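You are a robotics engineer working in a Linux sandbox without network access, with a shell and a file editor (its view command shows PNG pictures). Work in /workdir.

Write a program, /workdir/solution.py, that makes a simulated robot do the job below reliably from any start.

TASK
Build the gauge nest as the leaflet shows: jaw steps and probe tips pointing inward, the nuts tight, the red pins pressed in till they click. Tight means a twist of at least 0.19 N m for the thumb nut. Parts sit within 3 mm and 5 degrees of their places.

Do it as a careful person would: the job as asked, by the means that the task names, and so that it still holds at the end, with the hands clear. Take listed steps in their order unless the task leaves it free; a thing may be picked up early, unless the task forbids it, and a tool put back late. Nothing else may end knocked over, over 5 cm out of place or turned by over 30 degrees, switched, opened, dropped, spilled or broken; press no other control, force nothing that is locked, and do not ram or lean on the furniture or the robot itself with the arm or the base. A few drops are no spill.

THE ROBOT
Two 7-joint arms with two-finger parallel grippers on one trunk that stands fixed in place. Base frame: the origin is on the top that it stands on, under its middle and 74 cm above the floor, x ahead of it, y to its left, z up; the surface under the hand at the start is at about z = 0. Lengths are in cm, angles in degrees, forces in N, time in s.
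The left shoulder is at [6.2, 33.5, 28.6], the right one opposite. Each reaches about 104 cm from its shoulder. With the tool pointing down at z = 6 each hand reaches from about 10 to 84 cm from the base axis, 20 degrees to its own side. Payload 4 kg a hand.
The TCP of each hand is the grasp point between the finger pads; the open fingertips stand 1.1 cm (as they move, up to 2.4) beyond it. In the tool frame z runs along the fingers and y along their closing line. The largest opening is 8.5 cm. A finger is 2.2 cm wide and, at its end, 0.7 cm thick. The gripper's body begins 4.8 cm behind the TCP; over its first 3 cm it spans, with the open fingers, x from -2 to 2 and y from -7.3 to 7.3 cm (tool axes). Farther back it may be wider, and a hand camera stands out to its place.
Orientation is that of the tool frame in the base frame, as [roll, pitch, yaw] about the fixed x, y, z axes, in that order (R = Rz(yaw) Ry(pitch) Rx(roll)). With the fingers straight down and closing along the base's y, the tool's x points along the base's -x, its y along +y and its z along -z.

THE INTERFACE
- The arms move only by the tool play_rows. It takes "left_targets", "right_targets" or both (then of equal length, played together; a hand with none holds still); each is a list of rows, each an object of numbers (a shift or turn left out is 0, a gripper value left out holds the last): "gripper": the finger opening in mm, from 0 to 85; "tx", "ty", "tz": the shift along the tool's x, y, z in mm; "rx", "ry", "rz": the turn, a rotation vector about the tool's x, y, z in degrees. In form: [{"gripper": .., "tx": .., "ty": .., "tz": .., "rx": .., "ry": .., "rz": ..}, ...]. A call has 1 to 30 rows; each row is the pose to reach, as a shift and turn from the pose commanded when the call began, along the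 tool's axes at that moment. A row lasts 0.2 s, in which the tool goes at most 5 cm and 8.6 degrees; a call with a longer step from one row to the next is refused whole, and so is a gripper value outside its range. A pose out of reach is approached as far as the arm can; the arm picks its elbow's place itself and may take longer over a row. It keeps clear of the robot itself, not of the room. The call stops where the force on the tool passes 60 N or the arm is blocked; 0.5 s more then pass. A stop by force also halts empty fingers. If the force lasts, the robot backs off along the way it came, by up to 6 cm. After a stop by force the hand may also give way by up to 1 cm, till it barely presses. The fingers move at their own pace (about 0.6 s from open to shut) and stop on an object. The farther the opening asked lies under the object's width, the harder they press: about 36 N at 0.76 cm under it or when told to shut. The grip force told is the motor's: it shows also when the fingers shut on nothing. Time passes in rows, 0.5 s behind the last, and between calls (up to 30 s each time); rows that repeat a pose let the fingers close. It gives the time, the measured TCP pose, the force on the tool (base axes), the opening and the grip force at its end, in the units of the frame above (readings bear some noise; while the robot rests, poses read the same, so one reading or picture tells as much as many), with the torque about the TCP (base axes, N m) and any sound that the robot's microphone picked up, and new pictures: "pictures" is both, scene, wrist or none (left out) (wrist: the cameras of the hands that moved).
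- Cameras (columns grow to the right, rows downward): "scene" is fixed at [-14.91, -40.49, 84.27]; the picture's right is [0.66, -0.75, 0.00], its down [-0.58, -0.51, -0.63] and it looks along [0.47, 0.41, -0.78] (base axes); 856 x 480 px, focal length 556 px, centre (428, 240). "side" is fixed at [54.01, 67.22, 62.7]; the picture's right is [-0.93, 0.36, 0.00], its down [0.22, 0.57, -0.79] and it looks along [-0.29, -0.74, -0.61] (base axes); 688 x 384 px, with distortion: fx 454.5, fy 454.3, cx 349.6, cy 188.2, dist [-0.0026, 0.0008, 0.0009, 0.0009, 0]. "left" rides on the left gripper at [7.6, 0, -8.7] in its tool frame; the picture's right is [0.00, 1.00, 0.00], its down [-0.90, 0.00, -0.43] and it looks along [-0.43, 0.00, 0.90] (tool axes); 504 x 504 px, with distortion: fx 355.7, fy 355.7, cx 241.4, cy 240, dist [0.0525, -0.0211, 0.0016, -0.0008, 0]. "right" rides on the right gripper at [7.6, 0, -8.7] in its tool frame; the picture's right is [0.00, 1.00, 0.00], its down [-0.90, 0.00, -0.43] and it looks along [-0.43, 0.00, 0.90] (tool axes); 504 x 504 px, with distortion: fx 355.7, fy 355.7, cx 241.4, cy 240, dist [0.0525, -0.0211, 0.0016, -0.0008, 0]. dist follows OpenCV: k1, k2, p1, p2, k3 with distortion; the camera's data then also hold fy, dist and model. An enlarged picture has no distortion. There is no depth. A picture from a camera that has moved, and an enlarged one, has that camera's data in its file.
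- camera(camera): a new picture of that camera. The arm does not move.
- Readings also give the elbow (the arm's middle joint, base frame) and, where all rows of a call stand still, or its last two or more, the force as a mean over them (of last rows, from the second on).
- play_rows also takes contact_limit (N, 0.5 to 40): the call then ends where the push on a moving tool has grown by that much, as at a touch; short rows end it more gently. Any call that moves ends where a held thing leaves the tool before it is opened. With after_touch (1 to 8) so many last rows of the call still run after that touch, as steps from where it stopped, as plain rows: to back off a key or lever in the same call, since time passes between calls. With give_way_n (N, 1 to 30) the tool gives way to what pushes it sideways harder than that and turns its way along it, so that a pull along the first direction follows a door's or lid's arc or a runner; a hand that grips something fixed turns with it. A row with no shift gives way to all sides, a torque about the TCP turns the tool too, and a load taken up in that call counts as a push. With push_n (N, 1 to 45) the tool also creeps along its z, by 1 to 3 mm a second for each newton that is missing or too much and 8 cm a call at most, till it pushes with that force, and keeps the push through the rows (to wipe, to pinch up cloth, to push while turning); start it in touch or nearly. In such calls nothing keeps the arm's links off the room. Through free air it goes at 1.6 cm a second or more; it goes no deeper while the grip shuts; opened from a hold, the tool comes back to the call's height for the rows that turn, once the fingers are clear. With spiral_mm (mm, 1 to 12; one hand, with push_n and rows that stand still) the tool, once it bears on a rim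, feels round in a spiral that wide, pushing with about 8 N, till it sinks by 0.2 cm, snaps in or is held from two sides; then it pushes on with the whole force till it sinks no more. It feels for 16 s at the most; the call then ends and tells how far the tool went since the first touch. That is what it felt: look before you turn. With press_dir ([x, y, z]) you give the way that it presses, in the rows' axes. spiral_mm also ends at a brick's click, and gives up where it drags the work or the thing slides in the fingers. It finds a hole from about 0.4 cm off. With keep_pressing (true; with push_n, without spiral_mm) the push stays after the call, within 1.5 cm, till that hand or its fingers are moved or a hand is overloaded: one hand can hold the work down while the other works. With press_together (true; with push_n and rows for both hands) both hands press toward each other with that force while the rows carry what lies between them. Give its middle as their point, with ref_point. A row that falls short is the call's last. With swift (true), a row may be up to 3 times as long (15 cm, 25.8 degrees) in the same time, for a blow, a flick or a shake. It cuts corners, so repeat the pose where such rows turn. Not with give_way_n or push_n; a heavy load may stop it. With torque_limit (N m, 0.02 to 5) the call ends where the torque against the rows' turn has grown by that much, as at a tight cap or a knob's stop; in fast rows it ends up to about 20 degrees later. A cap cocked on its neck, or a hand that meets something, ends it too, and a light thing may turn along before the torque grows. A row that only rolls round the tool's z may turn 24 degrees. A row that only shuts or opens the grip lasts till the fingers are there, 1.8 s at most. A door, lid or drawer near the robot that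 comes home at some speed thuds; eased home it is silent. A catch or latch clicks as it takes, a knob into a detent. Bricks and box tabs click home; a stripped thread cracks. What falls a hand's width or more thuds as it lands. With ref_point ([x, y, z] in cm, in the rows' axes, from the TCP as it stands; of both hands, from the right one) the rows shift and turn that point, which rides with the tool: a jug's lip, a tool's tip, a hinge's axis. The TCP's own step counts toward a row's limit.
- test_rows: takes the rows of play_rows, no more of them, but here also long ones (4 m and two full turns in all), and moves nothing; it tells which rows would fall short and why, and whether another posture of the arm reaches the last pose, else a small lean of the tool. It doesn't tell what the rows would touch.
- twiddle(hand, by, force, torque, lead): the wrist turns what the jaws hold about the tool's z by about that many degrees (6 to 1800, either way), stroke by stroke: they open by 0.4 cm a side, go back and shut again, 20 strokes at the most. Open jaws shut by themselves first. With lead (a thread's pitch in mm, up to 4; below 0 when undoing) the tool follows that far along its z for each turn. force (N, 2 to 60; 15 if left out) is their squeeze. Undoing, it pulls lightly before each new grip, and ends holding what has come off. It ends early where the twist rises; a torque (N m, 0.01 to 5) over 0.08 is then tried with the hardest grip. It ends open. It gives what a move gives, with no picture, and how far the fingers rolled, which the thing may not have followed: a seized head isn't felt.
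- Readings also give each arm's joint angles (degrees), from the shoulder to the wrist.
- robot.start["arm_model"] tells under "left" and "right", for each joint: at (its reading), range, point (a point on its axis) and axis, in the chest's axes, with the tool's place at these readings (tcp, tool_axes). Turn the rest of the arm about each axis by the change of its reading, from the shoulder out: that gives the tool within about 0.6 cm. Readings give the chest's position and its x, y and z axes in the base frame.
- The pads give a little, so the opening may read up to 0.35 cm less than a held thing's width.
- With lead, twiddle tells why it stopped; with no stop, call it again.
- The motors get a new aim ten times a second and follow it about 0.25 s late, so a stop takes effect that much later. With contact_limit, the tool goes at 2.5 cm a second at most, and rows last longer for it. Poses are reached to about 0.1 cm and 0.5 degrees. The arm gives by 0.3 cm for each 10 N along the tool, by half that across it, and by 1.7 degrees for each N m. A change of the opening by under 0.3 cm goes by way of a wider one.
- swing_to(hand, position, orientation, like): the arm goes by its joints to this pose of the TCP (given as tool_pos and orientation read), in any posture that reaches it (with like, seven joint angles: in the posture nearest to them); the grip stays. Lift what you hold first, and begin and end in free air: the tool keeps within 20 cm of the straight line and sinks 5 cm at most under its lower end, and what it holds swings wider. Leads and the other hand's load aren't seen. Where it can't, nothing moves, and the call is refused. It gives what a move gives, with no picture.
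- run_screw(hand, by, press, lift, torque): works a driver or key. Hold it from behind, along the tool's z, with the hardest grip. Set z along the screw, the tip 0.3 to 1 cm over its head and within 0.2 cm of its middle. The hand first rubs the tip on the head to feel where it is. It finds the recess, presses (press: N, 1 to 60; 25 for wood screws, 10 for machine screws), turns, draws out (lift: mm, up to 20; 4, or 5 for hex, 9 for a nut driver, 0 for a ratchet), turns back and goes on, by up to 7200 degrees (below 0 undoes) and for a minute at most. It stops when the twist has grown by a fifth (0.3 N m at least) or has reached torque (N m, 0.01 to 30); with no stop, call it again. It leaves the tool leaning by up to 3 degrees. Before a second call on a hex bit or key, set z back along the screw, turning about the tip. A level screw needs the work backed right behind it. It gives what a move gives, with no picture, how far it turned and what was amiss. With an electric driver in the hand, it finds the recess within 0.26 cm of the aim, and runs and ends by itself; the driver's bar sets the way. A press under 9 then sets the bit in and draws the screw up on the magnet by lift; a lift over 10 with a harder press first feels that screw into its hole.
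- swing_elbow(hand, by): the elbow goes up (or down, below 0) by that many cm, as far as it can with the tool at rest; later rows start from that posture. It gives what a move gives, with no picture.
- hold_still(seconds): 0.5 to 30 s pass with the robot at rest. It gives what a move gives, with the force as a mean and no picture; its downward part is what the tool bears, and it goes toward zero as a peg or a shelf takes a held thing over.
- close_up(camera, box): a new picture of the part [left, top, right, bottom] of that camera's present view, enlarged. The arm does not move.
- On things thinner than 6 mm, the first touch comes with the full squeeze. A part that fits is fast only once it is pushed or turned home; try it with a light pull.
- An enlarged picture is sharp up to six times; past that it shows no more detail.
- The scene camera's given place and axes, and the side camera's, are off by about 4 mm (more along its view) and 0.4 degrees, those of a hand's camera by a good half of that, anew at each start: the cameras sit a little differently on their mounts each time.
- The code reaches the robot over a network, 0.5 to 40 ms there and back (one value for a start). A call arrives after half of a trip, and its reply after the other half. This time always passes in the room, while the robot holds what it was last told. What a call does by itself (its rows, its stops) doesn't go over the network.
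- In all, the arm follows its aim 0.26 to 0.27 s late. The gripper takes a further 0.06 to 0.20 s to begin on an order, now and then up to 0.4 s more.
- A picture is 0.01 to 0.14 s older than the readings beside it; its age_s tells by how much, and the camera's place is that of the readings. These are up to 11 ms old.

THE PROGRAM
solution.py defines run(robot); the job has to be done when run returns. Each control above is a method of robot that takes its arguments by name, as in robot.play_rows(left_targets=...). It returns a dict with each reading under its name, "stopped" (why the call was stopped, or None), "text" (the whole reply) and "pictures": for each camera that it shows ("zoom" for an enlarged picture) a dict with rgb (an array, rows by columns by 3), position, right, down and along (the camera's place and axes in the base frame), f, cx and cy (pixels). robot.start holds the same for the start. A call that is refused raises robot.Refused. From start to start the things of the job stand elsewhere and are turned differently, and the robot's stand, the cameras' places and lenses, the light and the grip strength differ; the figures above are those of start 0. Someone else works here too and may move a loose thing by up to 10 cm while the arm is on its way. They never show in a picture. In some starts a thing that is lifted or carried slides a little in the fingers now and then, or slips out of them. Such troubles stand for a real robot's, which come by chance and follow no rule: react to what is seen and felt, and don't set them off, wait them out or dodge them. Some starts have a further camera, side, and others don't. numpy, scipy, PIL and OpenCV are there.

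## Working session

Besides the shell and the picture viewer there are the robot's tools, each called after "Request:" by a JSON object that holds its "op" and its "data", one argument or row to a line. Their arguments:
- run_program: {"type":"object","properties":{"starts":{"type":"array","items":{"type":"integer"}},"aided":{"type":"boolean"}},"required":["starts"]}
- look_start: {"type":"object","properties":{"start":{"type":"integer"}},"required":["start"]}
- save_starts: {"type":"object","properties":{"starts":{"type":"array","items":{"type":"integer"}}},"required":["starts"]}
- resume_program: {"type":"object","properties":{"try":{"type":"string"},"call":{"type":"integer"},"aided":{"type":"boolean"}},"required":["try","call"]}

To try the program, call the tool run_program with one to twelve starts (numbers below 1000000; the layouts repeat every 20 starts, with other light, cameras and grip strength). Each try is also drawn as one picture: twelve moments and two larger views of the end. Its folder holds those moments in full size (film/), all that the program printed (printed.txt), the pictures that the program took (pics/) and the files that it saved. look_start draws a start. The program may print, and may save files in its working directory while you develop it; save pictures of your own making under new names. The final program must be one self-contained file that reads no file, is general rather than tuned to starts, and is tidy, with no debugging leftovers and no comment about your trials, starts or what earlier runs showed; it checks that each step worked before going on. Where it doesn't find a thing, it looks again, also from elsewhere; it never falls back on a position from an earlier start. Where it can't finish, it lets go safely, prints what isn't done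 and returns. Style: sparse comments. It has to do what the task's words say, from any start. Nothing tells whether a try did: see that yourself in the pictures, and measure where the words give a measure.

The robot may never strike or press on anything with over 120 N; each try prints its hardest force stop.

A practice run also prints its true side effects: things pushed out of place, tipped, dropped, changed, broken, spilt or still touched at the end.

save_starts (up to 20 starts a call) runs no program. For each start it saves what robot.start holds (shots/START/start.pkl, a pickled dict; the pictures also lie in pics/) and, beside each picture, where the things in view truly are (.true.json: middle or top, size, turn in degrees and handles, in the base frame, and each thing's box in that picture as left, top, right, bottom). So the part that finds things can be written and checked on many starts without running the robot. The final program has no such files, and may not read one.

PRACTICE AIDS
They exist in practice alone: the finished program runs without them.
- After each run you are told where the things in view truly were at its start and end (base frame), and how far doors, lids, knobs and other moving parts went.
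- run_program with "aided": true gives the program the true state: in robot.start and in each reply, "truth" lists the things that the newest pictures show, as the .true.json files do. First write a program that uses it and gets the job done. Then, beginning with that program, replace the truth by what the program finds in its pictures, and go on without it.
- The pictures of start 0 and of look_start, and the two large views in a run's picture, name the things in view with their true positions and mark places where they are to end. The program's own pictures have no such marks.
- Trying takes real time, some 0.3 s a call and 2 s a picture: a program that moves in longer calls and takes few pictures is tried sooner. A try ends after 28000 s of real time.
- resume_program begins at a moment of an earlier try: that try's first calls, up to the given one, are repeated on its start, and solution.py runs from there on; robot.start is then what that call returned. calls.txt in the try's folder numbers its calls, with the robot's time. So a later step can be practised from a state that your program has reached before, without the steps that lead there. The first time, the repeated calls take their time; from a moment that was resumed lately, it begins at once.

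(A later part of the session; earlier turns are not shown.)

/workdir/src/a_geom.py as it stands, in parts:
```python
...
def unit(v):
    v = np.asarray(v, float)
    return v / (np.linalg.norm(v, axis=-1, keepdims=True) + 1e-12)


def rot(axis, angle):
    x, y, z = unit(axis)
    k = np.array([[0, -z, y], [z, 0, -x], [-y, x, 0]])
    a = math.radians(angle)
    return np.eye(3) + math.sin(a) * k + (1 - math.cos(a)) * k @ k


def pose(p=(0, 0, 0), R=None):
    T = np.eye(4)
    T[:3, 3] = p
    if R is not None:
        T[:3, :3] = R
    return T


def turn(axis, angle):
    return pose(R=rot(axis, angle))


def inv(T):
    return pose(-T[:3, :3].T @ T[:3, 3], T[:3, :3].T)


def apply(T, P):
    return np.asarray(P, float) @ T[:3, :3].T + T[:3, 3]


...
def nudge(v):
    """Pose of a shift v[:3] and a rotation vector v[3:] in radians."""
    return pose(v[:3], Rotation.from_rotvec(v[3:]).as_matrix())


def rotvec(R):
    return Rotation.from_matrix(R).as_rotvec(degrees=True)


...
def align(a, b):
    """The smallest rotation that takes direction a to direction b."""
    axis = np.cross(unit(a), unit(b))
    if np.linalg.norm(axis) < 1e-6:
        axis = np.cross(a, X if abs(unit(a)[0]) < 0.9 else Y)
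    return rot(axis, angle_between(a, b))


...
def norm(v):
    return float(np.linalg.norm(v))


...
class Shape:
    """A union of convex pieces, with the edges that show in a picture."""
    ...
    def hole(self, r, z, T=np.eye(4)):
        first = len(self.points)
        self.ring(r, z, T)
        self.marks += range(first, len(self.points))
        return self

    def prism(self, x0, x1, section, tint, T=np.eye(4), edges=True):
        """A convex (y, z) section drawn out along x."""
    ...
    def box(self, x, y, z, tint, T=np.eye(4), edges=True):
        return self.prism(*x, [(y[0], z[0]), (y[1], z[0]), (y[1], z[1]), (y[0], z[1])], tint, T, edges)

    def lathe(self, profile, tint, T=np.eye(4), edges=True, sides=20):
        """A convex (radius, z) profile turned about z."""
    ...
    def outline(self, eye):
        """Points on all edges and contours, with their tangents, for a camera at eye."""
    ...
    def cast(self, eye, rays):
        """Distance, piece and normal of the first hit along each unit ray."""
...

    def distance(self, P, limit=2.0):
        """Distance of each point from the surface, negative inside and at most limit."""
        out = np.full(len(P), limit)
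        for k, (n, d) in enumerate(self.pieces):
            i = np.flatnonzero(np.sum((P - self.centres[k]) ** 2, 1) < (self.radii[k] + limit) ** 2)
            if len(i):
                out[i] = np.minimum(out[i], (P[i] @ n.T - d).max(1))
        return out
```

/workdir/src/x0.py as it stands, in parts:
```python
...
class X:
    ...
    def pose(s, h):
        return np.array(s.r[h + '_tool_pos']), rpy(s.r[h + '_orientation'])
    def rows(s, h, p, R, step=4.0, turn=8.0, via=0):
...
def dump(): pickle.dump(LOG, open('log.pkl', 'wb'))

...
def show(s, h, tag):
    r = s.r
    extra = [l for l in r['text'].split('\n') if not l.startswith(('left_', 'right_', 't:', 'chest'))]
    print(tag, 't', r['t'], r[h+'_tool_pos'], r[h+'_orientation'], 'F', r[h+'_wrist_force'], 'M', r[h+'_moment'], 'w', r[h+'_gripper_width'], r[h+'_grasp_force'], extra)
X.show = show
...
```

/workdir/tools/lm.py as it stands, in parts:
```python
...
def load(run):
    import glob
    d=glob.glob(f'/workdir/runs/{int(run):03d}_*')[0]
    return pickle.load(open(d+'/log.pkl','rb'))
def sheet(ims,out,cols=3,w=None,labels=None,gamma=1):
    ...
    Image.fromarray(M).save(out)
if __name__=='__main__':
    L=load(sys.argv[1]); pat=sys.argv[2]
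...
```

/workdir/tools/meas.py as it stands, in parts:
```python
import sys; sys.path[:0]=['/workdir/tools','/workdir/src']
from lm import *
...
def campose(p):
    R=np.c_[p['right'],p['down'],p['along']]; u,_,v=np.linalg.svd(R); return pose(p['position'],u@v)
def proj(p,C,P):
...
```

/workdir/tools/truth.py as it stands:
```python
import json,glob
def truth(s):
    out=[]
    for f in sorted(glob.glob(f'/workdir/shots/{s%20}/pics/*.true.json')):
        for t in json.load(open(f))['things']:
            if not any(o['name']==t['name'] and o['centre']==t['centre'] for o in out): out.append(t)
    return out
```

View /workdir/v/a.png

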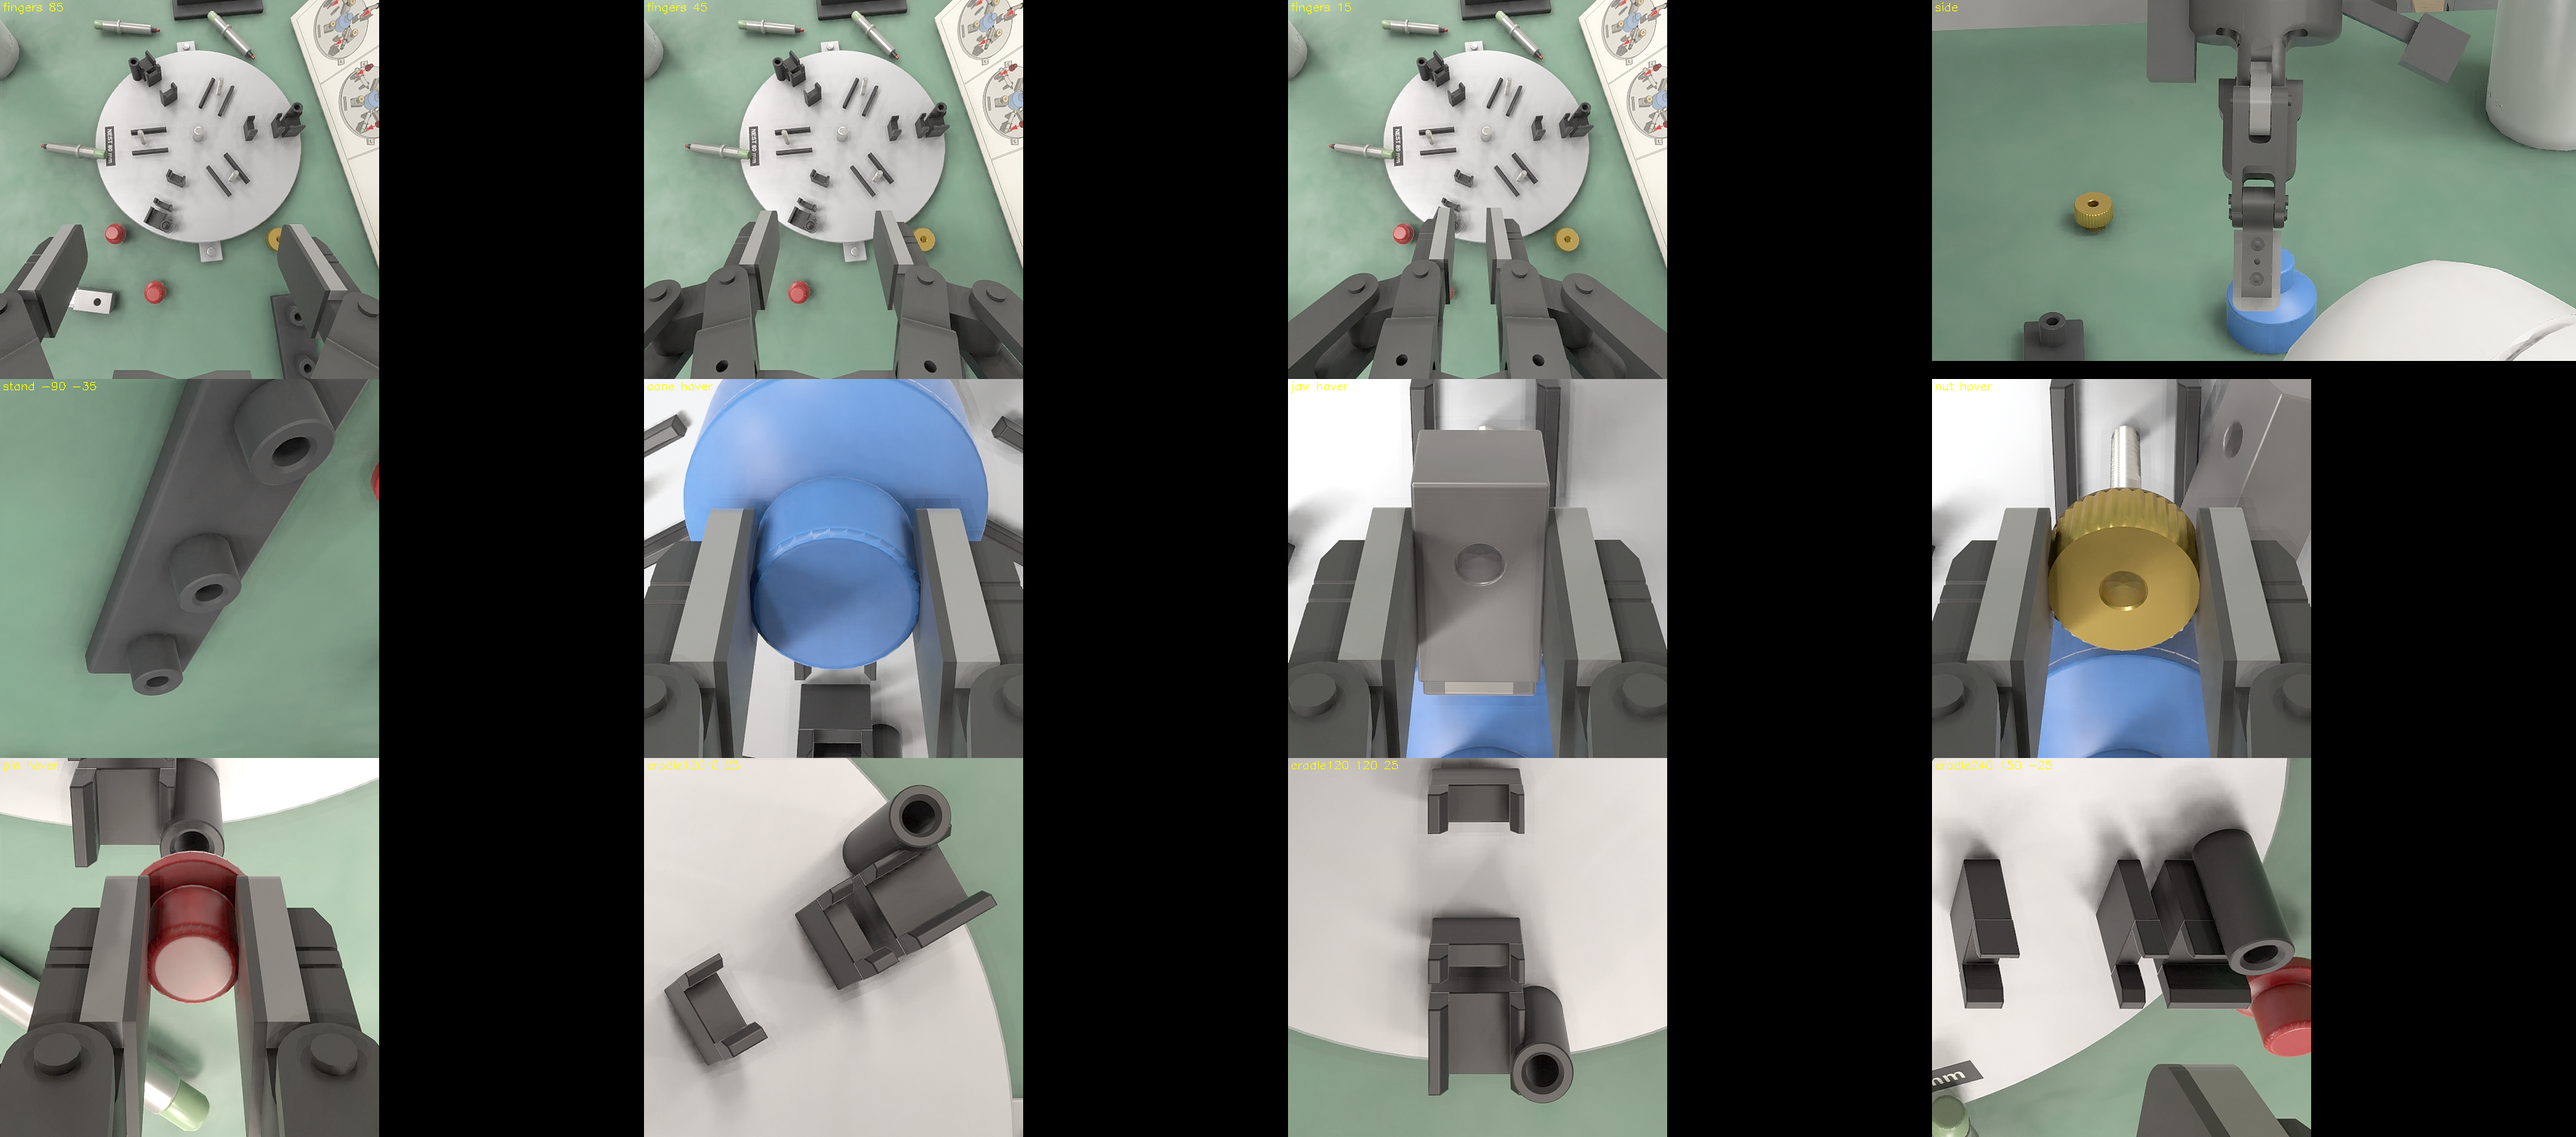

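```bash
cd /workdir; python3 - <<'E'
s=open('src/a_geom.py').read()
i=s.index('    def distance(self')
s=s[:i]+'''    def gaps(self, P, slack, limit):
        """For each nearby piece, its least distance from the points less their slack."""
        out = []
        near = np.linalg.norm(P[:, None] - self.centres, axis=2) - slack[:, None] < self.radii + limit
        for k in np.flatnonzero(near.any(0)):
            n, d = self.pieces[k]
            out.append(((P[near[:, k]] @ n.T - d).max(1) - slack[near[:, k]]).min())
        return out
'''
open('src/a_geom.py','w').write(s)
E
cat > src/b_models.py <<'E'


# ---------------------------------------------------------------- the kit

MAT, METAL, DARK, RED, GOLD, BLUE, CAP, ANY = range(8)
PLATE_TOP, PLATE_RADIUS, STUD_RADIUS = 1.2, 12.2, 6.41
JAW_HOLE = -1.03


def plate_shape():
    s = Shape(0.3).lathe([(PLATE_RADIUS, 0), (PLATE_RADIUS, PLATE_TOP)], METAL, edges=False, sides=48)
    s.hole(PLATE_RADIUS - 0.03, PLATE_TOP)
    s.lathe([(0.59, PLATE_TOP), (0.59, 3.0), (0.46, 3.17)], METAL)
    s.box((-11.3, -9.7), (-2.8, 2.8), (1.1, PLATE_TOP + 0.01), ANY, edges=False)
    for side in (-1, 1):
        s.box((-1.25, 1.25), (11.5, 14.7), (0, 0.5), METAL, turn(Z, 90 + 90 * side), edges=False)
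    for angle in (0, 120, 240):
        T = turn(Z, angle)
        for x0, x1 in ((5.57, 6.35), (8.92, 9.4), (9.93, 11.66)):
            s.box((x0, x1), (-1.03, 0.91), (PLATE_TOP, 2.88), DARK, T)
            for k, outer in ((-1, 1.03), (1, 0.91)):
                wall = [(0.635, 2.88), (outer, 2.88), (outer, 3.78), (0.8, 3.78), (0.635, 3.53)]
                s.prism(x0, x1, [(k * y, z) for y, z in wall], DARK, T)
        s.lathe([(0.61, PLATE_TOP), (0.61, 4.1)], DARK, T @ pose([11.07, 1.25, 0]))
        T = turn(Z, angle + 60)
        for k in (-1, 1):
            rail = [(1.05, PLATE_TOP), (1.49, PLATE_TOP), (1.49, 1.8), (1.19, 1.8), (1.05, 1.55)]
            s.prism(3.61, 7.8, [(k * y, z) for y, z in rail], DARK, T)
        s.lathe([(0.285, PLATE_TOP), (0.285, 4.15), (0.2, 4.3)], METAL, T @ pose([STUD_RADIUS, 0, 0]))
    return s


def cone_shape():
    s = Shape(0.2).lathe([(2.7, 0), (2.7, 2.55), (1.32, 3.6)], BLUE, sides=32)
    return s.lathe([(1.3, 3.6), (1.3, 5.05), (1.15, 5.2)], BLUE)


def jaw_shape():
    """The step is at the +x end."""
    s = Shape(0.15).box((-2.4, 1.28), (-0.98, 0.98), (0, 1.8), METAL)
    s.box((1.28, 2.36), (-0.98, 0.98), (0, 1.0), METAL)
    return s.hole(0.38, 1.8, pose([JAW_HOLE, 0, 0])).hole(0.38, 0, pose([JAW_HOLE, 0, 0]))


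def nut_shape():
    s = Shape(0.12).lathe([(0.73, 0), (0.73, 0.65)], GOLD).lathe([(1.21, 0.65), (1.21, 1.72)], GOLD)
    return s.hole(0.37, 1.72).hole(0.37, 0)


def probe_shape():
    """The red tip is at the +z end."""
    s = Shape(0.15).lathe([(0.4, -4.4), (0.55, -4.2), (0.56, -3.23)], CAP)
    s.lathe([(0.6, -3.23), (0.6, 3.16)], METAL).lathe([(0.835, -1.32), (0.835, -0.93)], METAL)
    return s.lathe([(0.335, 3.16), (0.29, 3.85)], DARK).lathe([(0.19, 3.85), (0.19, 4.22), (0.06, 4.33)], RED)


def pin_shape():
    s = Shape(0.1).lathe([(0.18, 0), (0.27, 0.12), (0.27, 1.35)], METAL)
    return s.lathe([(1.1, 1.35), (1.1, 1.69)], RED).lathe([(0.745, 1.69), (0.745, 2.87), (0.62, 3.0)], RED)


def stand_shape():
    s = Shape(0.4).box((-6.2, 6.2), (-1.8, 1.8), (0, 0.6), DARK)
    for x in (-4, 0, 4):
        s.lathe([(0.85, 0.6), (0.85, 2.5)], DARK, pose([x, 0, 0]))
    return s


def rest_shape():
    s = Shape(0.5).box((-5.5, 5.5), (-6.2, 6.2), (0, 0.8), DARK)
    for y in (-2.2, 2.2):
        s.box((-5.3, 5.3), (y - 0.5, y + 0.5), (0.8, 2.5), DARK, edges=False)
    return s


def leaflet_shape():
    """An easel whose front foot lies along x, leaning back toward +y."""
    s = Shape(1.0).prism(-21, 21, [(0, 0), (0.3, 0), (1.1, 1.6), (0.8, 1.6)], METAL)
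    s.prism(-21, 21, [(0.8, 1.6), (1.1, 1.6), (13.6, 26.5), (13.3, 26.5)], ANY)
    return s.prism(-21, 21, [(0.3, 0), (19.3, 0), (19.3, 0.3), (13.6, 26.5)], ANY, edges=False)


SHAPES = dict(plate=plate_shape(), cone=cone_shape(), jaw=jaw_shape(), nut=nut_shape(), probe=probe_shape(),
              pin=pin_shape(), stand=stand_shape(), rest=rest_shape(), leaflet=leaflet_shape())


class Thing:
    def __init__(self, kind, T, shape=None):
        self.kind, self.T, self.shape = kind, T, shape or SHAPES[kind]
        self.views, self.score, self.seat = [], 0.0, None

    @property
    def middle(self):
        corners = np.vstack(self.shape.hulls)
        return apply(self.T, (corners.min(0) + corners.max(0)) / 2)


# ---------------------------------------------------------------- the robot's body

def fingertip(opening):
    """How far the fingers reach beyond the TCP."""
    return math.sqrt(5.7 ** 2 - (opening / 2 - 0.6) ** 2) - 3.28


def hand_shape(opening):
    h, tip = opening / 2, fingertip(opening)
    s = Shape(0.4)
    for k in (-1, 1):
        for x, section in ((1.1, [(h, tip), (h + 0.75, tip), (h + 0.75, tip - 3.8), (h, tip - 3.8)]),
                           (0.7, [(h, tip - 0.65), (h + 1.42, tip - 0.65), (h + 1.42, tip - 4), (h, tip - 4)])):
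            s.prism(-x, x, [(k * y, z) for y, z in section], ANY)
    s.step = 1.0
    for k in (-1, 1):
        for x, section in ((1.4, [(h + 0.1, tip - 3.9), (h + 1.5, tip - 3.9), (h + 3.2, tip - 4.8),
                                  (h + 3.2, tip - 5.8), (h + 0.1, tip - 5.8)]),
                           (2.0, [(h + 0.1, tip - 5.2), (h + 3.2, tip - 5.4), (7.3, -8.5), (0.6, -9.5)])):
            s.prism(-x, x, [(k * y, z) for y, z in section], ANY)
    s.box((-2, 2), (-4.3, 4.3), (-10, -4.8), ANY).box((-5.5, -3.2), (-2, 2), (-12.5, -8.4), ANY)
    s.box((-3.8, 3.8), (-3.8, 3.8), (-17, -8), ANY).box((3.8, 8.3), (-4.7, 4.7), (-17, -14), ANY)
    for y in (-1.4, 1.4):
        corners = [(6.3, y, -9.3), (8.8, y, -8.2), (10.2, y, -10.7), (7.5, y, -11.9)]
        for i in range(4):
            s.line(corners[i - 1], corners[i])
    return s


def rod(shape, a, b, radius):
    a, b = np.asarray(a, float), np.asarray(b, float)
    return shape.lathe([(radius, 0), (radius, norm(b - a))], ANY, pose(a, align(Z, b - a)), edges=False, sides=12)


def mast_shape():
    s = rod(rod(Shape(), (0, 0, 0), (0, 0, 8), 4.7), (0, 0, 8), (-32, 0, 90), 2.4)
    return s.box((-13.5, 7.5), (-3, 3), (7.5, 11), ANY, edges=False)
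E
cat > src/c_vision.py <<'E'


# ---------------------------------------------------------------- pictures

class View:
    """One undistorted picture of a hand camera, and what is believed to be in it."""

    def __init__(self, picture, arm, body):
        u, _, v = np.linalg.svd(np.c_[picture['right'], picture['down'], picture['along']])
        self.given, self.arm, self.body = pose(picture['position'], u @ v), arm, body
        self.f, self.centre = picture['f'], np.array([picture['cx'], picture['cy']]) - 0.4
        self.rgb = picture['rgb'].astype(np.float32)
        self.size = len(self.rgb)
        self.relief = cv2.GaussianBlur(np.sqrt(self.rgb + 4), (0, 0), 0.8)

    @property
    def camera(self):
        return self.given @ self.arm.mount

    @property
    def eye(self):
        return self.camera[:3, 3]

    def project(self, P):
        q = apply(inv(self.camera), P)
        return q[..., :2] / np.maximum(q[..., 2:], 1e-3) * self.f + self.centre

    def rays(self, uv):
        q = (np.asarray(uv, float) - self.centre) / self.f
        return unit(np.concatenate([q, np.ones_like(q[..., :1])], -1)) @ self.camera[:3, :3].T

    def at_height(self, uv, z):
        rays = self.rays(uv)
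        return self.eye + rays * (z - self.eye[2]) / np.minimum(rays[..., 2:], -1e-3)

    def inside(self, uv, border=0):
        return ((uv >= border) & (uv <= self.size - 1 - border)).all(-1)

    def read(self, layer, uv):
        """Values of a layer of any resolution at picture coordinates."""
        i = np.clip((uv + 0.5) * (len(layer) / self.size), 0, len(layer) - 1).astype(int)
        return layer[i[..., 1], i[..., 0]]

    def grid(self):
        steps = np.arange(0.5, self.size, 2)
        return np.stack(np.meshgrid(steps, steps), -1)

    def render(self, things):
        """Half-size layers: the distance, tint and index of the nearest known thing."""
        shape = (self.size // 2,) * 2
        self.things = []
        self.depth, self.tint, self.owner = np.full(shape, 1e3, np.float32), np.full(shape, MAT), np.full(shape, -1)
        self.bundle = self.rays(self.grid()).reshape(-1, 3)
        for thing in self.body + things:
            self.draw(thing)

    def draw(self, thing):
        eye = apply(inv(thing.T), self.eye)
        to = thing.T[:3, 3] - self.eye
        i = np.flatnonzero(to @ to - (self.bundle @ to) ** 2 < thing.shape.reach ** 2)
        far, piece, _ = thing.shape.cast(eye, self.bundle[i] @ thing.T[:3, :3])
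        front = far < self.depth.flat[i]
        i = i[front]
        self.depth.flat[i], self.owner.flat[i] = far[front], len(self.things)
        self.tint.flat[i] = np.array(thing.shape.tints)[piece[front]]
        self.things.append(thing)

    def hidden(self, P, thing, spread=0):
        """Which points lie behind something other than the thing."""
        uv, far = self.project(P), np.linalg.norm(P - self.eye, axis=-1)
        own = self.things.index(thing) if thing in self.things else -2
        out = ~self.inside(uv, 4)
        for d in ((0, 0), (-1, -1), (-1, 1), (1, -1), (1, 1))[:5 if spread else 1]:
            at = uv + np.multiply(d, spread)
            out |= (self.read(self.depth, at) < far - 0.6) & (self.read(self.owner, at) != own)
        return out

    def edges(self, thing, T):
        """Visible edge points of a thing at pose T, and the normals of their edges in the picture."""
        shape, eye = thing.shape, apply(inv(T), self.eye)
        P, along = shape.outline(eye)
        far = np.linalg.norm(P - eye, axis=1)
        side = np.cross(unit(P - eye), along)
        ok = np.linalg.norm(side, axis=1) > 0.3
        side = 0.025 * unit(side)
        hit, piece, normal = (a.reshape(2, len(P), *a.shape[1:])
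                              for a in shape.cast(eye, unit(np.vstack([P + side, P - side]) - eye)))
        hit, tint = np.minimum(hit, 1e3), np.array(shape.tints + [-1])[piece]
        sharp = (abs(hit[0] - hit[1]) > 0.3) | (np.sum(normal[0] * normal[1], 1) < 0.85) | (tint[0] != tint[1])
        sharp[shape.marks] = True
        ok &= sharp & (hit.max(0) > far - 0.12) & (hit.min(0) < far + 0.3)
        W = apply(T, P)
        ok &= ~self.hidden(W, thing, 3)
        return W[ok], unit(self.project(apply(T, P + side)[ok]) - self.project(W[ok]))

    def snap(self, uv, normals, span):
        """Offset along each normal to the best edge within the span, and its strength."""
        s = np.arange(-span - 1, span + 1.01, 0.5)
        line = (uv[:, None] + normals[:, None] * s[:, None]).astype(np.float32)
        across = np.c_[-normals[:, 1], normals[:, 0]][:, None].astype(np.float32)
        profile = sum(cv2.remap(self.relief, line + k * across, None, cv2.INTER_LINEAR,
                                borderMode=cv2.BORDER_REPLICATE) for k in (-1.5, 0, 1.5)) / 3
        slope, s = np.linalg.norm(profile[:, 2:] - profile[:, :-2], axis=2), s[1:-1]
        peaks = slope[:, 1:-1] * ((slope[:, 1:-1] >= slope[:, 2:]) & (slope[:, 1:-1] >= slope[:, :-2]))
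        k, i = (np.sqrt(peaks) * np.exp(-0.5 * (s[1:-1] / span) ** 2)).argmax(1) + 1, np.arange(len(uv))
        a, b, c = slope[i, k - 1], slope[i, k], slope[i, k + 1]
        return s[k] + 0.25 * np.clip((a - c) / (a - 2 * b + c - 1e-9), -2, 2), peaks[i, k - 1]


def fit(thing, T, views, sigma, spans, axes=np.eye(3), prior=None, arm=None):
    """The pose near T at which the thing's edges meet those in the views.

    sigma is the trust in the prior pose, as shifts (cm) and turns (degrees) about the given axes.
    spans are the search distances of the rounds, in cm. With an arm, its camera mount is fitted too.
    """
    prior = T if prior is None else prior
    scale = np.r_[1, 1, 1, [math.pi / 180] * 3]
    sigma = np.r_[np.multiply(sigma, scale), np.array([0.3, 0.3, 0.4, 0.5, 0.5, 0.5]) * scale * (1 if arm else 1e-5)]
    middle = apply(inv(thing.T), thing.middle)
    for span in spans:
        centre, rows = apply(T, middle), []
        for view in views:
            W, normals = view.edges(thing, T)
            if len(W) < 5:
                continue
            C = view.camera
            q = apply(inv(C), W)
            pixel = q[:, 2] / view.f
            reach = max(1.5, span / pixel.mean())
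            offset, strength = view.snap(view.project(W), normals, math.ceil(2 * reach) / 2)
            g = np.c_[normals, -np.sum(normals * q[:, :2], 1) / q[:, 2]]
            w = g @ C[:3, :3].T
            weight = np.clip(strength - 0.15, 0, 1) / (0.04 + pixel) ** 2
            rows.append(np.c_[w @ axes, np.cross(W - centre, w) @ axes, -g, -np.cross(q, g),
                              offset * pixel, weight, reach * pixel])
        if not rows:
            break
        rows = np.vstack(rows)
        J, error, weight, reach = rows[:, :12], rows[:, 12], rows[:, 13], rows[:, 14]
        mount = arm.mount if arm else np.eye(4)
        drift = np.r_[(centre - apply(prior, middle)) @ axes, np.radians(rotvec(T[:3, :3] @ prior[:3, :3].T)) @ axes,
                      mount[:3, 3], np.radians(rotvec(mount[:3, :3]))]
        step = np.zeros(12)
        for tolerance in (1.0, 0.6, 0.4, 0.3, 0.3):
            w = weight / (1 + ((error - J @ step) / (tolerance * reach)) ** 2) ** 2
            step = np.linalg.solve(J.T @ (J * w[:, None]) + np.diag(sigma ** -2), J.T @ (w * error) - drift / sigma ** 2)
        T = pose(centre) @ nudge(np.r_[axes @ step[:3], axes @ step[3:6]]) @ pose(-centre) @ T
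        if arm:
            arm.mount = arm.mount @ nudge(step[6:])
    return T
E
cat > tools/dev.py <<'E'
import sys,glob,pickle,time,types
sys.path[:0]=['/workdir/tools']
from lm import sheet,load
from truth import truth
def build(upto='z'):
    return ''.join(open(f).read() for f in sorted(glob.glob('/workdir/src/[a-w]_*.py')) if f.split('/')[-1][0]<=upto)
def module(upto='z'):
    open('/tmp/sol_dev.py','w').write(build(upto))
    sys.path.insert(0,'/tmp'); import sol_dev; return sol_dev
def overlay(S,view,things,gamma=.7,k=1):
    import numpy as np, cv2
    im=(255*(view.rgb/255.)**gamma).astype(np.uint8).copy()
    if k!=1: im=cv2.resize(im,None,fx=k,fy=k,interpolation=cv2.INTER_CUBIC)
    for t in things:
        W,n=view.edges(t,t.T)
        for u in (view.project(W)+.5)*k-.5: im[int(round(u[1])),int(round(u[0]))]=(255,0,255)
    return im
E
cat > /tmp/t1.py <<'E'
import sys; sys.path[:0]=['/workdir/tools']
from dev import *
S=module('c'); globals().update({k:v for k,v in vars(S).items() if not k.startswith('__')})
arm=types.SimpleNamespace(mount=np.eye(4))
def edge_im(v,things):
    v.render(things); im=(255*(v.rgb/255.)**.7).astype(np.uint8).copy()
    o=cv2.resize(v.owner.astype(np.float32),(504,504),interpolation=cv2.INTER_NEAREST)
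    im[(cv2.dilate(o,np.ones((2,2)))!=cv2.erode(o,np.ones((2,2))))]=(255,0,255); return im
def mk(p):
    st=p['state'];h=p['cam']; T=pose(st[h+'_tool_pos'],Rotation.from_euler('xyz',st[h+'_orientation'],degrees=True).as_matrix())
    return View(p,arm,[Thing('hand',T,hand_shape(st[h+'_gripper_width'])),Thing('mast',np.eye(4),mast_shape())])
def statics(s):
    out=[]
    for t in truth(s):
        c=t['centre'];R=rot(Z,t['yaw'])
        if t['name']=='leaflet': out.append(Thing('leaflet',pose([c[0],c[1],0],R)@pose([0,-9.65,0])))
        if t['name']=='pin stand': out+= [Thing('stand',pose([c[0],c[1],0],R)),Thing('plate',pose([c[0]-7.5,c[1]+24.5,0]))]
        if t['name']=='probe rest': out.append(Thing('rest',pose([c[0],c[1],0],R)))
    return out
if __name__=='__main__':
  L=load(7);L8=load(8); ims=[]
  for p in [L[16],L[24],L8[7]]: t=time.time(); ims.append(edge_im(mk(p),statics(7))); print(time.time()-t)
  for s,tags in((3,('L0','L1','L2')),(9,('R1','R2'))):
    for p in pickle.load(open(f'/workdir/runs/009_start{s}/log.pkl','rb')):
        if p['tag'] in tags: ims.append(edge_im(mk(p),statics(s)))
  sheet(ims,'/workdir/v/a.png',4)
E
python3 /tmp/t1.py
```

```text
0.3158740997314453
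0.15146780014038086
0.32454705238342285
```

View /workdir/v/a.png

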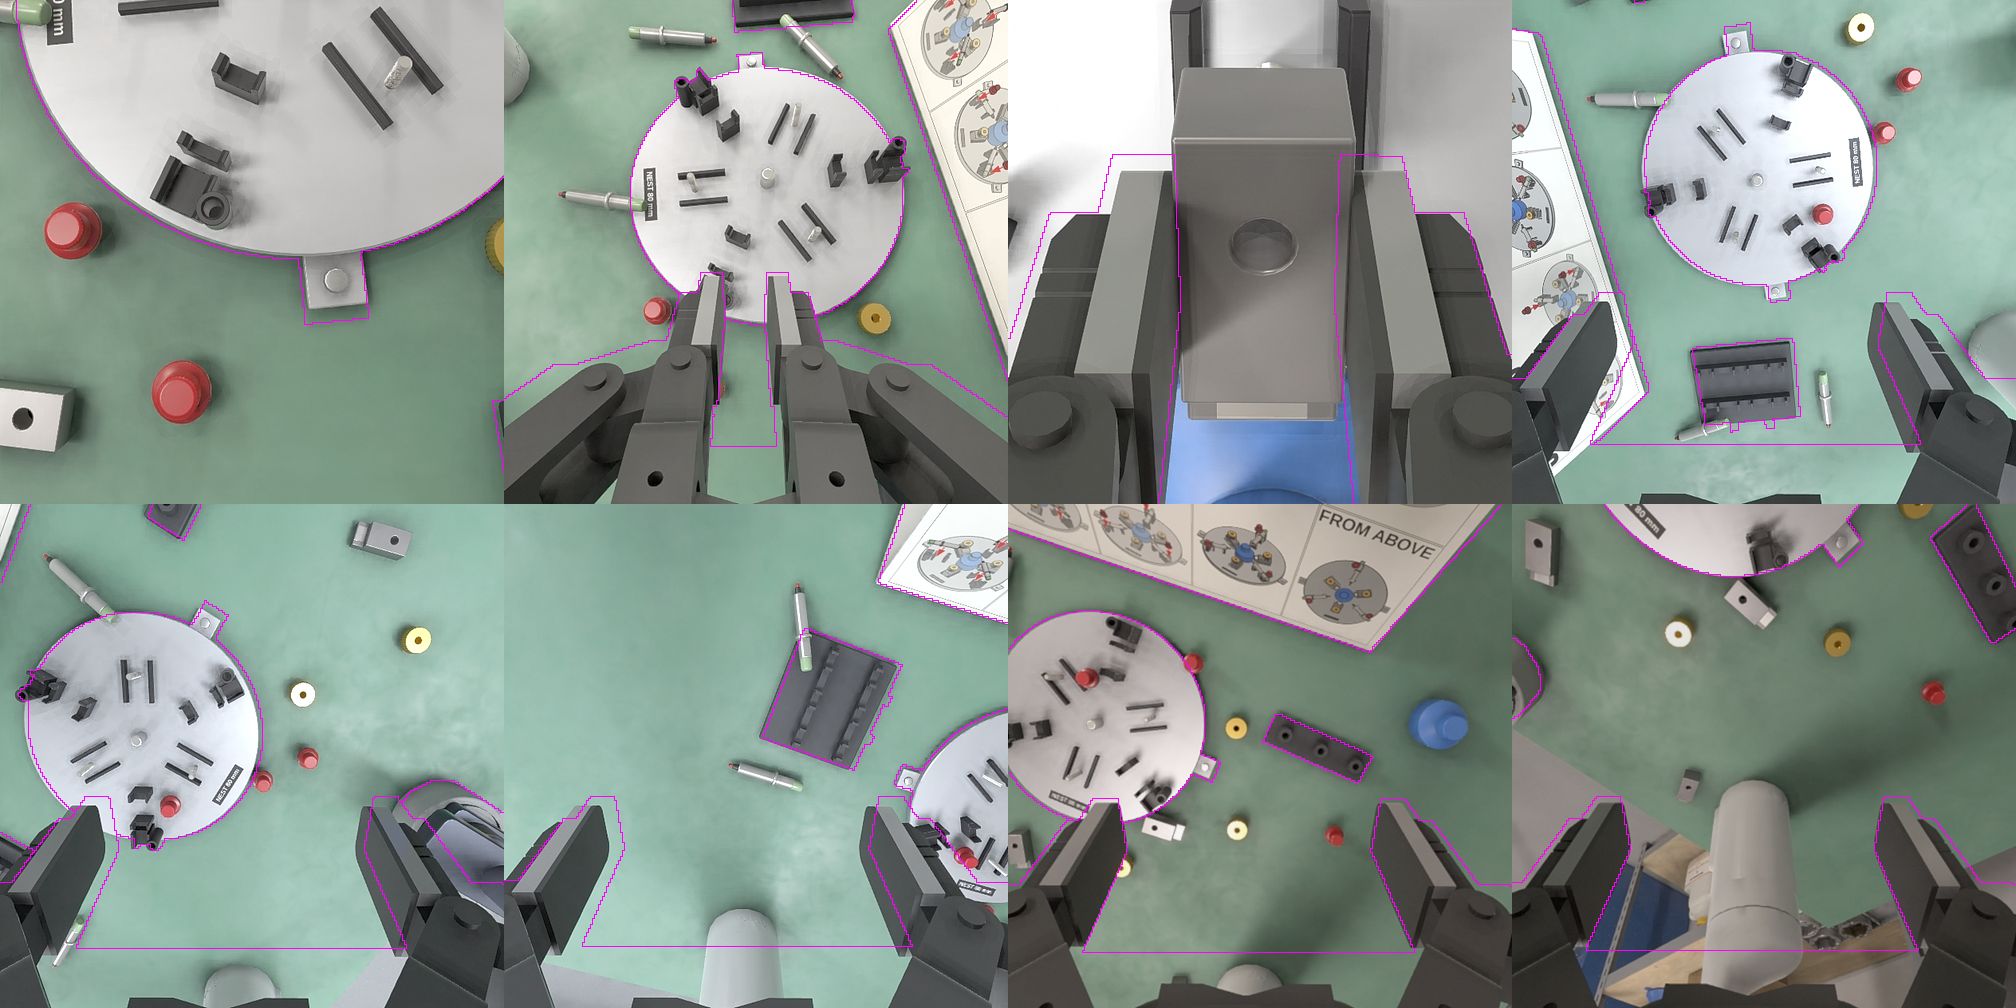

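```bash
cd /workdir; sed -i 's/s.box((-5.3, 5.3), (y - 0.5, y + 0.5)/s.box((-4.9, 4.9), (y - 0.45, y + 0.45)/' src/b_models.py; cat > /tmp/t2.py <<'E'
exec(open('/tmp/t1.py').read().split("if __name__")[0])
def parts(s):
    out=[]
    for t in truth(s):
        c=t['centre'];R=rot(Z,t['yaw']+180);k=t['name'].split()[-1]
        if k in('cone','jaw','nut','pin') and t['tilt']<3: out.append(Thing(k,pose([c[0],c[1],t['foot_top_z'][0]],R)))
        if k=='probe' and c[2]<0.9: out.append(Thing(k,pose(c,R@rot(Y,93))))
    return out
D=[]
for s in range(12):
    L=pickle.load(open(f'/workdir/runs/009_start{s}/log.pkl','rb')); st=statics(s); ps=parts(s)
    for p in L[1:6]:
        v=mk(p); v.render(st+ps); loc=[]
        for t in ps+[x for x in st if x.kind in('stand','plate')]:
            if t.kind!='plate' and v.hidden(t.middle[None],t,12)[0]: continue
            loc.append(Thing(t.kind,t.T)); 
        v.render([x for x in st if x.kind in('leaflet','rest')]+loc)
        for t in loc: t.T=fit(t,t.T,[v],[.4,.4,.05,.5,.5,3],(.5,.3,.15))
        v.render([x for x in st if x.kind in('leaflet','rest')]+loc)
        rgb=cv2.resize(v.rgb,(252,252),interpolation=cv2.INTER_AREA); lg=np.log(rgb+10)
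        F=np.stack([lg[...,0]-lg[...,1],lg[...,2]-lg[...,1],lg[...,1]],-1)
        W=v.at_height(v.grid(),0); mat=(cv2.erode((v.owner<0).astype(np.uint8),np.ones((13,13)))>0)&(W[...,0]>14)&(W[...,0]<60)&(abs(W[...,1]-5)<42)
        ref=np.median(F[mat],0)
        row=dict(s=s,tag=p['tag'],ref=ref,mat=F[mat][::40])
        for k,t in enumerate(v.things):
            for ti in set(t.shape.tints):
                m=cv2.erode(((v.owner==k)&(v.tint==ti)).astype(np.uint8),np.ones((3,3) if ti!=RED or t.kind!='probe' else (1,1)))>0
                if m.any() and ti!=ANY: row.setdefault(f'{t.kind}{ti}',[]).append(F[m][::max(1,m.sum()//60)])
        D.append(row)
    print(s,[np.round(r['ref'],2).tolist() for r in D[-5:]][::2], np.round(np.median(np.vstack(D[-5]['plate1']),0),2))
pickle.dump(D,open('/tmp/col.pkl','wb'))
E
python3 /tmp/t2.py; cat > /tmp/t3.py <<'E'
import sys; sys.path[:0]=['/workdir/tools']
from dev import *
import numpy as np, cv2
D=pickle.load(open('/tmp/col.pkl','rb'))
keys=['mat','plate1','plate2','stand2','jaw1','probe1','probe6','probe3','pin3','nut4','cone5','leaflet1']
ims=[]
for k in keys:
    im=np.full((400,400,3),255,np.uint8); f=lambda u,v:(int(130+u*170),int(200-v*170))
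    for g in np.arange(-1,1.6,.2): cv2.line(im,f(g,-2),f(g,2),(225,225,225) if abs(g)>.01 else (0,0,0)); cv2.line(im,f(-2,g),f(2,g),(225,225,225) if abs(g)>.01 else (0,0,0))
    for r in D:
        if k not in r: continue
        for q in np.vstack(r[k])-r['ref']:
            x,y=f(q[0],q[1]); c=np.clip((q[2]+1.2)/2.2,0,1)
            if 0<=x<400 and 0<=y<400: im[y,x]=(255*c,0,255*(1-c))
    cv2.putText(im,k,(250,20),0,.7,(0,0,0),2); ims.append(im)
    A=np.vstack([np.vstack(r[k])-r['ref'] for r in D if k in r]); print(k,np.round(np.percentile(A,[2,15,50,85,98],axis=0).T,2).tolist())
sheet(ims,'/workdir/v/a.png',4)
E
python3 /tmp/t3.py
```

```text
0 [[-0.2199999988079071, -0.20000000298023224, 4.800000190734863], [-0.23000000417232513, -0.20000000298023224, 4.769999980926514], [-0.2199999988079071, -0.20000000298023224, 4.71999979019165]] [ 0.03 -0.02  5.21]
1 [[-0.2199999988079071, -0.17000000178813934, 5.099999904632568], [-0.25, -0.1899999976158142, 4.900000095367432], [-0.18000000715255737, -0.2199999988079071, 4.619999885559082]] [ 0.01 -0.01  5.11]
2 [[-0.2199999988079071, -0.1899999976158142, 4.840000152587891], [-0.23000000417232513, -0.1899999976158142, 4.769999980926514], [-0.3100000023841858, -0.15000000596046448, 4.760000228881836]] [ 0.04 -0.01  5.11]
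3 [[-0.30000001192092896, -0.10999999940395355, 5.150000095367432], [-0.30000001192092896, -0.11999999731779099, 5.090000152587891], [-0.28999999165534973, -0.15000000596046448, 5.0]] [-0.04  0.05  5.37]
4 [[-0.2800000011920929, -0.10999999940395355, 4.880000114440918], [-0.2800000011920929, -0.10999999940395355, 4.900000095367432], [-0.25999999046325684, -0.10000000149011612, 4.659999847412109]] [-0.01  0.06  5.22]
5 [[-0.30000001192092896, -0.10999999940395355, 5.179999828338623], [-0.28999999165534973, -0.10999999940395355, 5.190000057220459], [-0.27000001072883606, -0.15000000596046448, 4.980000019073486]] [-0.03  0.06  5.47]
6 [[-0.27000001072883606, -0.18000000715255737, 4.880000114440918], [-0.27000001072883606, -0.18000000715255737, 4.809999942779541], [-0.20999999344348907, -0.20999999344348907, 4.800000190734863]] [-0.01  0.    5.16]
7 [[-0.23000000417232513, -0.20999999344348907, 4.989999771118164], [-0.23999999463558197, -0.2199999988079071, 4.989999771118164], [-0.27000001072883606, -0.1899999976158142, 4.96999979019165]] [ 0.04 -0.04  5.35]
8 [[-0.23000000417232513, -0.18000000715255737, 5.03000020980835], [-0.23999999463558197, -0.1899999976158142, 4.889999866485596], [-0.23000000417232513, -0.1599999964237213, 4.920000076293945]] [0.03 0.   5.24]
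9 [[-0.2199999988079071, -0.18000000715255737, 5.099999904632568], [-0.23999999463558197, -0.1899999976158142, 4.889999866485596], [-0.20999999344348907, -0.20000000298023224, 4.619999885559082]] [0.03 0.   5.31]
10 [[-0.25999999046325684, -0.14000000059604645, 5.110000133514404], [-0.27000001072883606, -0.15000000596046448, 4.880000114440918], [-0.33000001311302185, -0.11999999731779099, 4.909999847412109]] [0.   0.03 5.34]
11 [[-0.3199999928474426, -0.14000000059604645, 5.0], [-0.33000001311302185, -0.15000000596046448, 4.989999771118164], [-0.27000001072883606, -0.18000000715255737, 4.829999923706055]] [-0.05  0.04  5.22]
mat [[-0.05, -0.03, -0.0, 0.03, 0.25], [-0.02, -0.01, 0.0, 0.02, 0.17], [-0.49, -0.13, 0.0, 0.09, 0.18]]
plate1 [[0.01, 0.25, 0.26, 0.27, 0.29], [-0.0, 0.16, 0.17, 0.18, 0.19], [-0.54, 0.0, 0.23, 0.45, 0.65]]
plate2 [[-0.01, 0.25, 0.27, 0.29, 0.32], [-0.01, 0.15, 0.17, 0.19, 0.22], [-2.07, -1.48, -1.07, -0.65, 0.23]]
stand2 [[0.22, 0.25, 0.26, 0.27, 0.29], [0.14, 0.17, 0.18, 0.19, 0.21], [-1.73, -1.08, -0.88, -0.73, -0.64]]
jaw1 [[0.14, 0.24, 0.29, 0.3, 0.32], [0.05, 0.11, 0.15, 0.16, 0.19], [-1.09, -0.63, -0.14, 0.55, 0.74]]
probe1 [[0.13, 0.23, 0.26, 0.28, 0.29], [0.05, 0.1, 0.12, 0.15, 0.18], [-0.53, -0.28, 0.02, 0.38, 0.59]]
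probe6 [[0.01, 0.07, 0.09, 0.12, 0.15], [-0.15, -0.13, -0.11, -0.05, -0.01], [-0.47, -0.16, 0.14, 0.28, 0.41]]
probe3 [[-0.0, 0.16, 0.58, 0.84, 1.04], [-0.0, 0.02, 0.06, 0.12, 0.15], [-1.15, -0.91, -0.57, -0.23, -0.07]]
pin3 [[0.63, 0.94, 1.31, 1.5, 1.68], [0.06, 0.14, 0.17, 0.2, 0.22], [-1.67, -1.34, -0.99, -0.42, 0.07]]
nut4 [[0.21, 0.27, 0.45, 0.5, 0.64], [-1.16, -0.65, -0.59, 0.04, 0.19], [-1.01, -0.35, 0.07, 0.62, 0.81]]
cone5 [[-0.33, -0.26, -0.18, -0.08, 0.01], [0.49, 0.6, 0.66, 0.7, 0.72], [-0.89, -0.58, -0.25, 0.05, 0.19]]
leaflet1 [[-0.01, 0.19, 0.28, 0.29, 0.3], [-0.01, 0.05, 0.1, 0.11, 0.12], [-0.68, -0.29, 0.37, 0.5, 0.57]]
```

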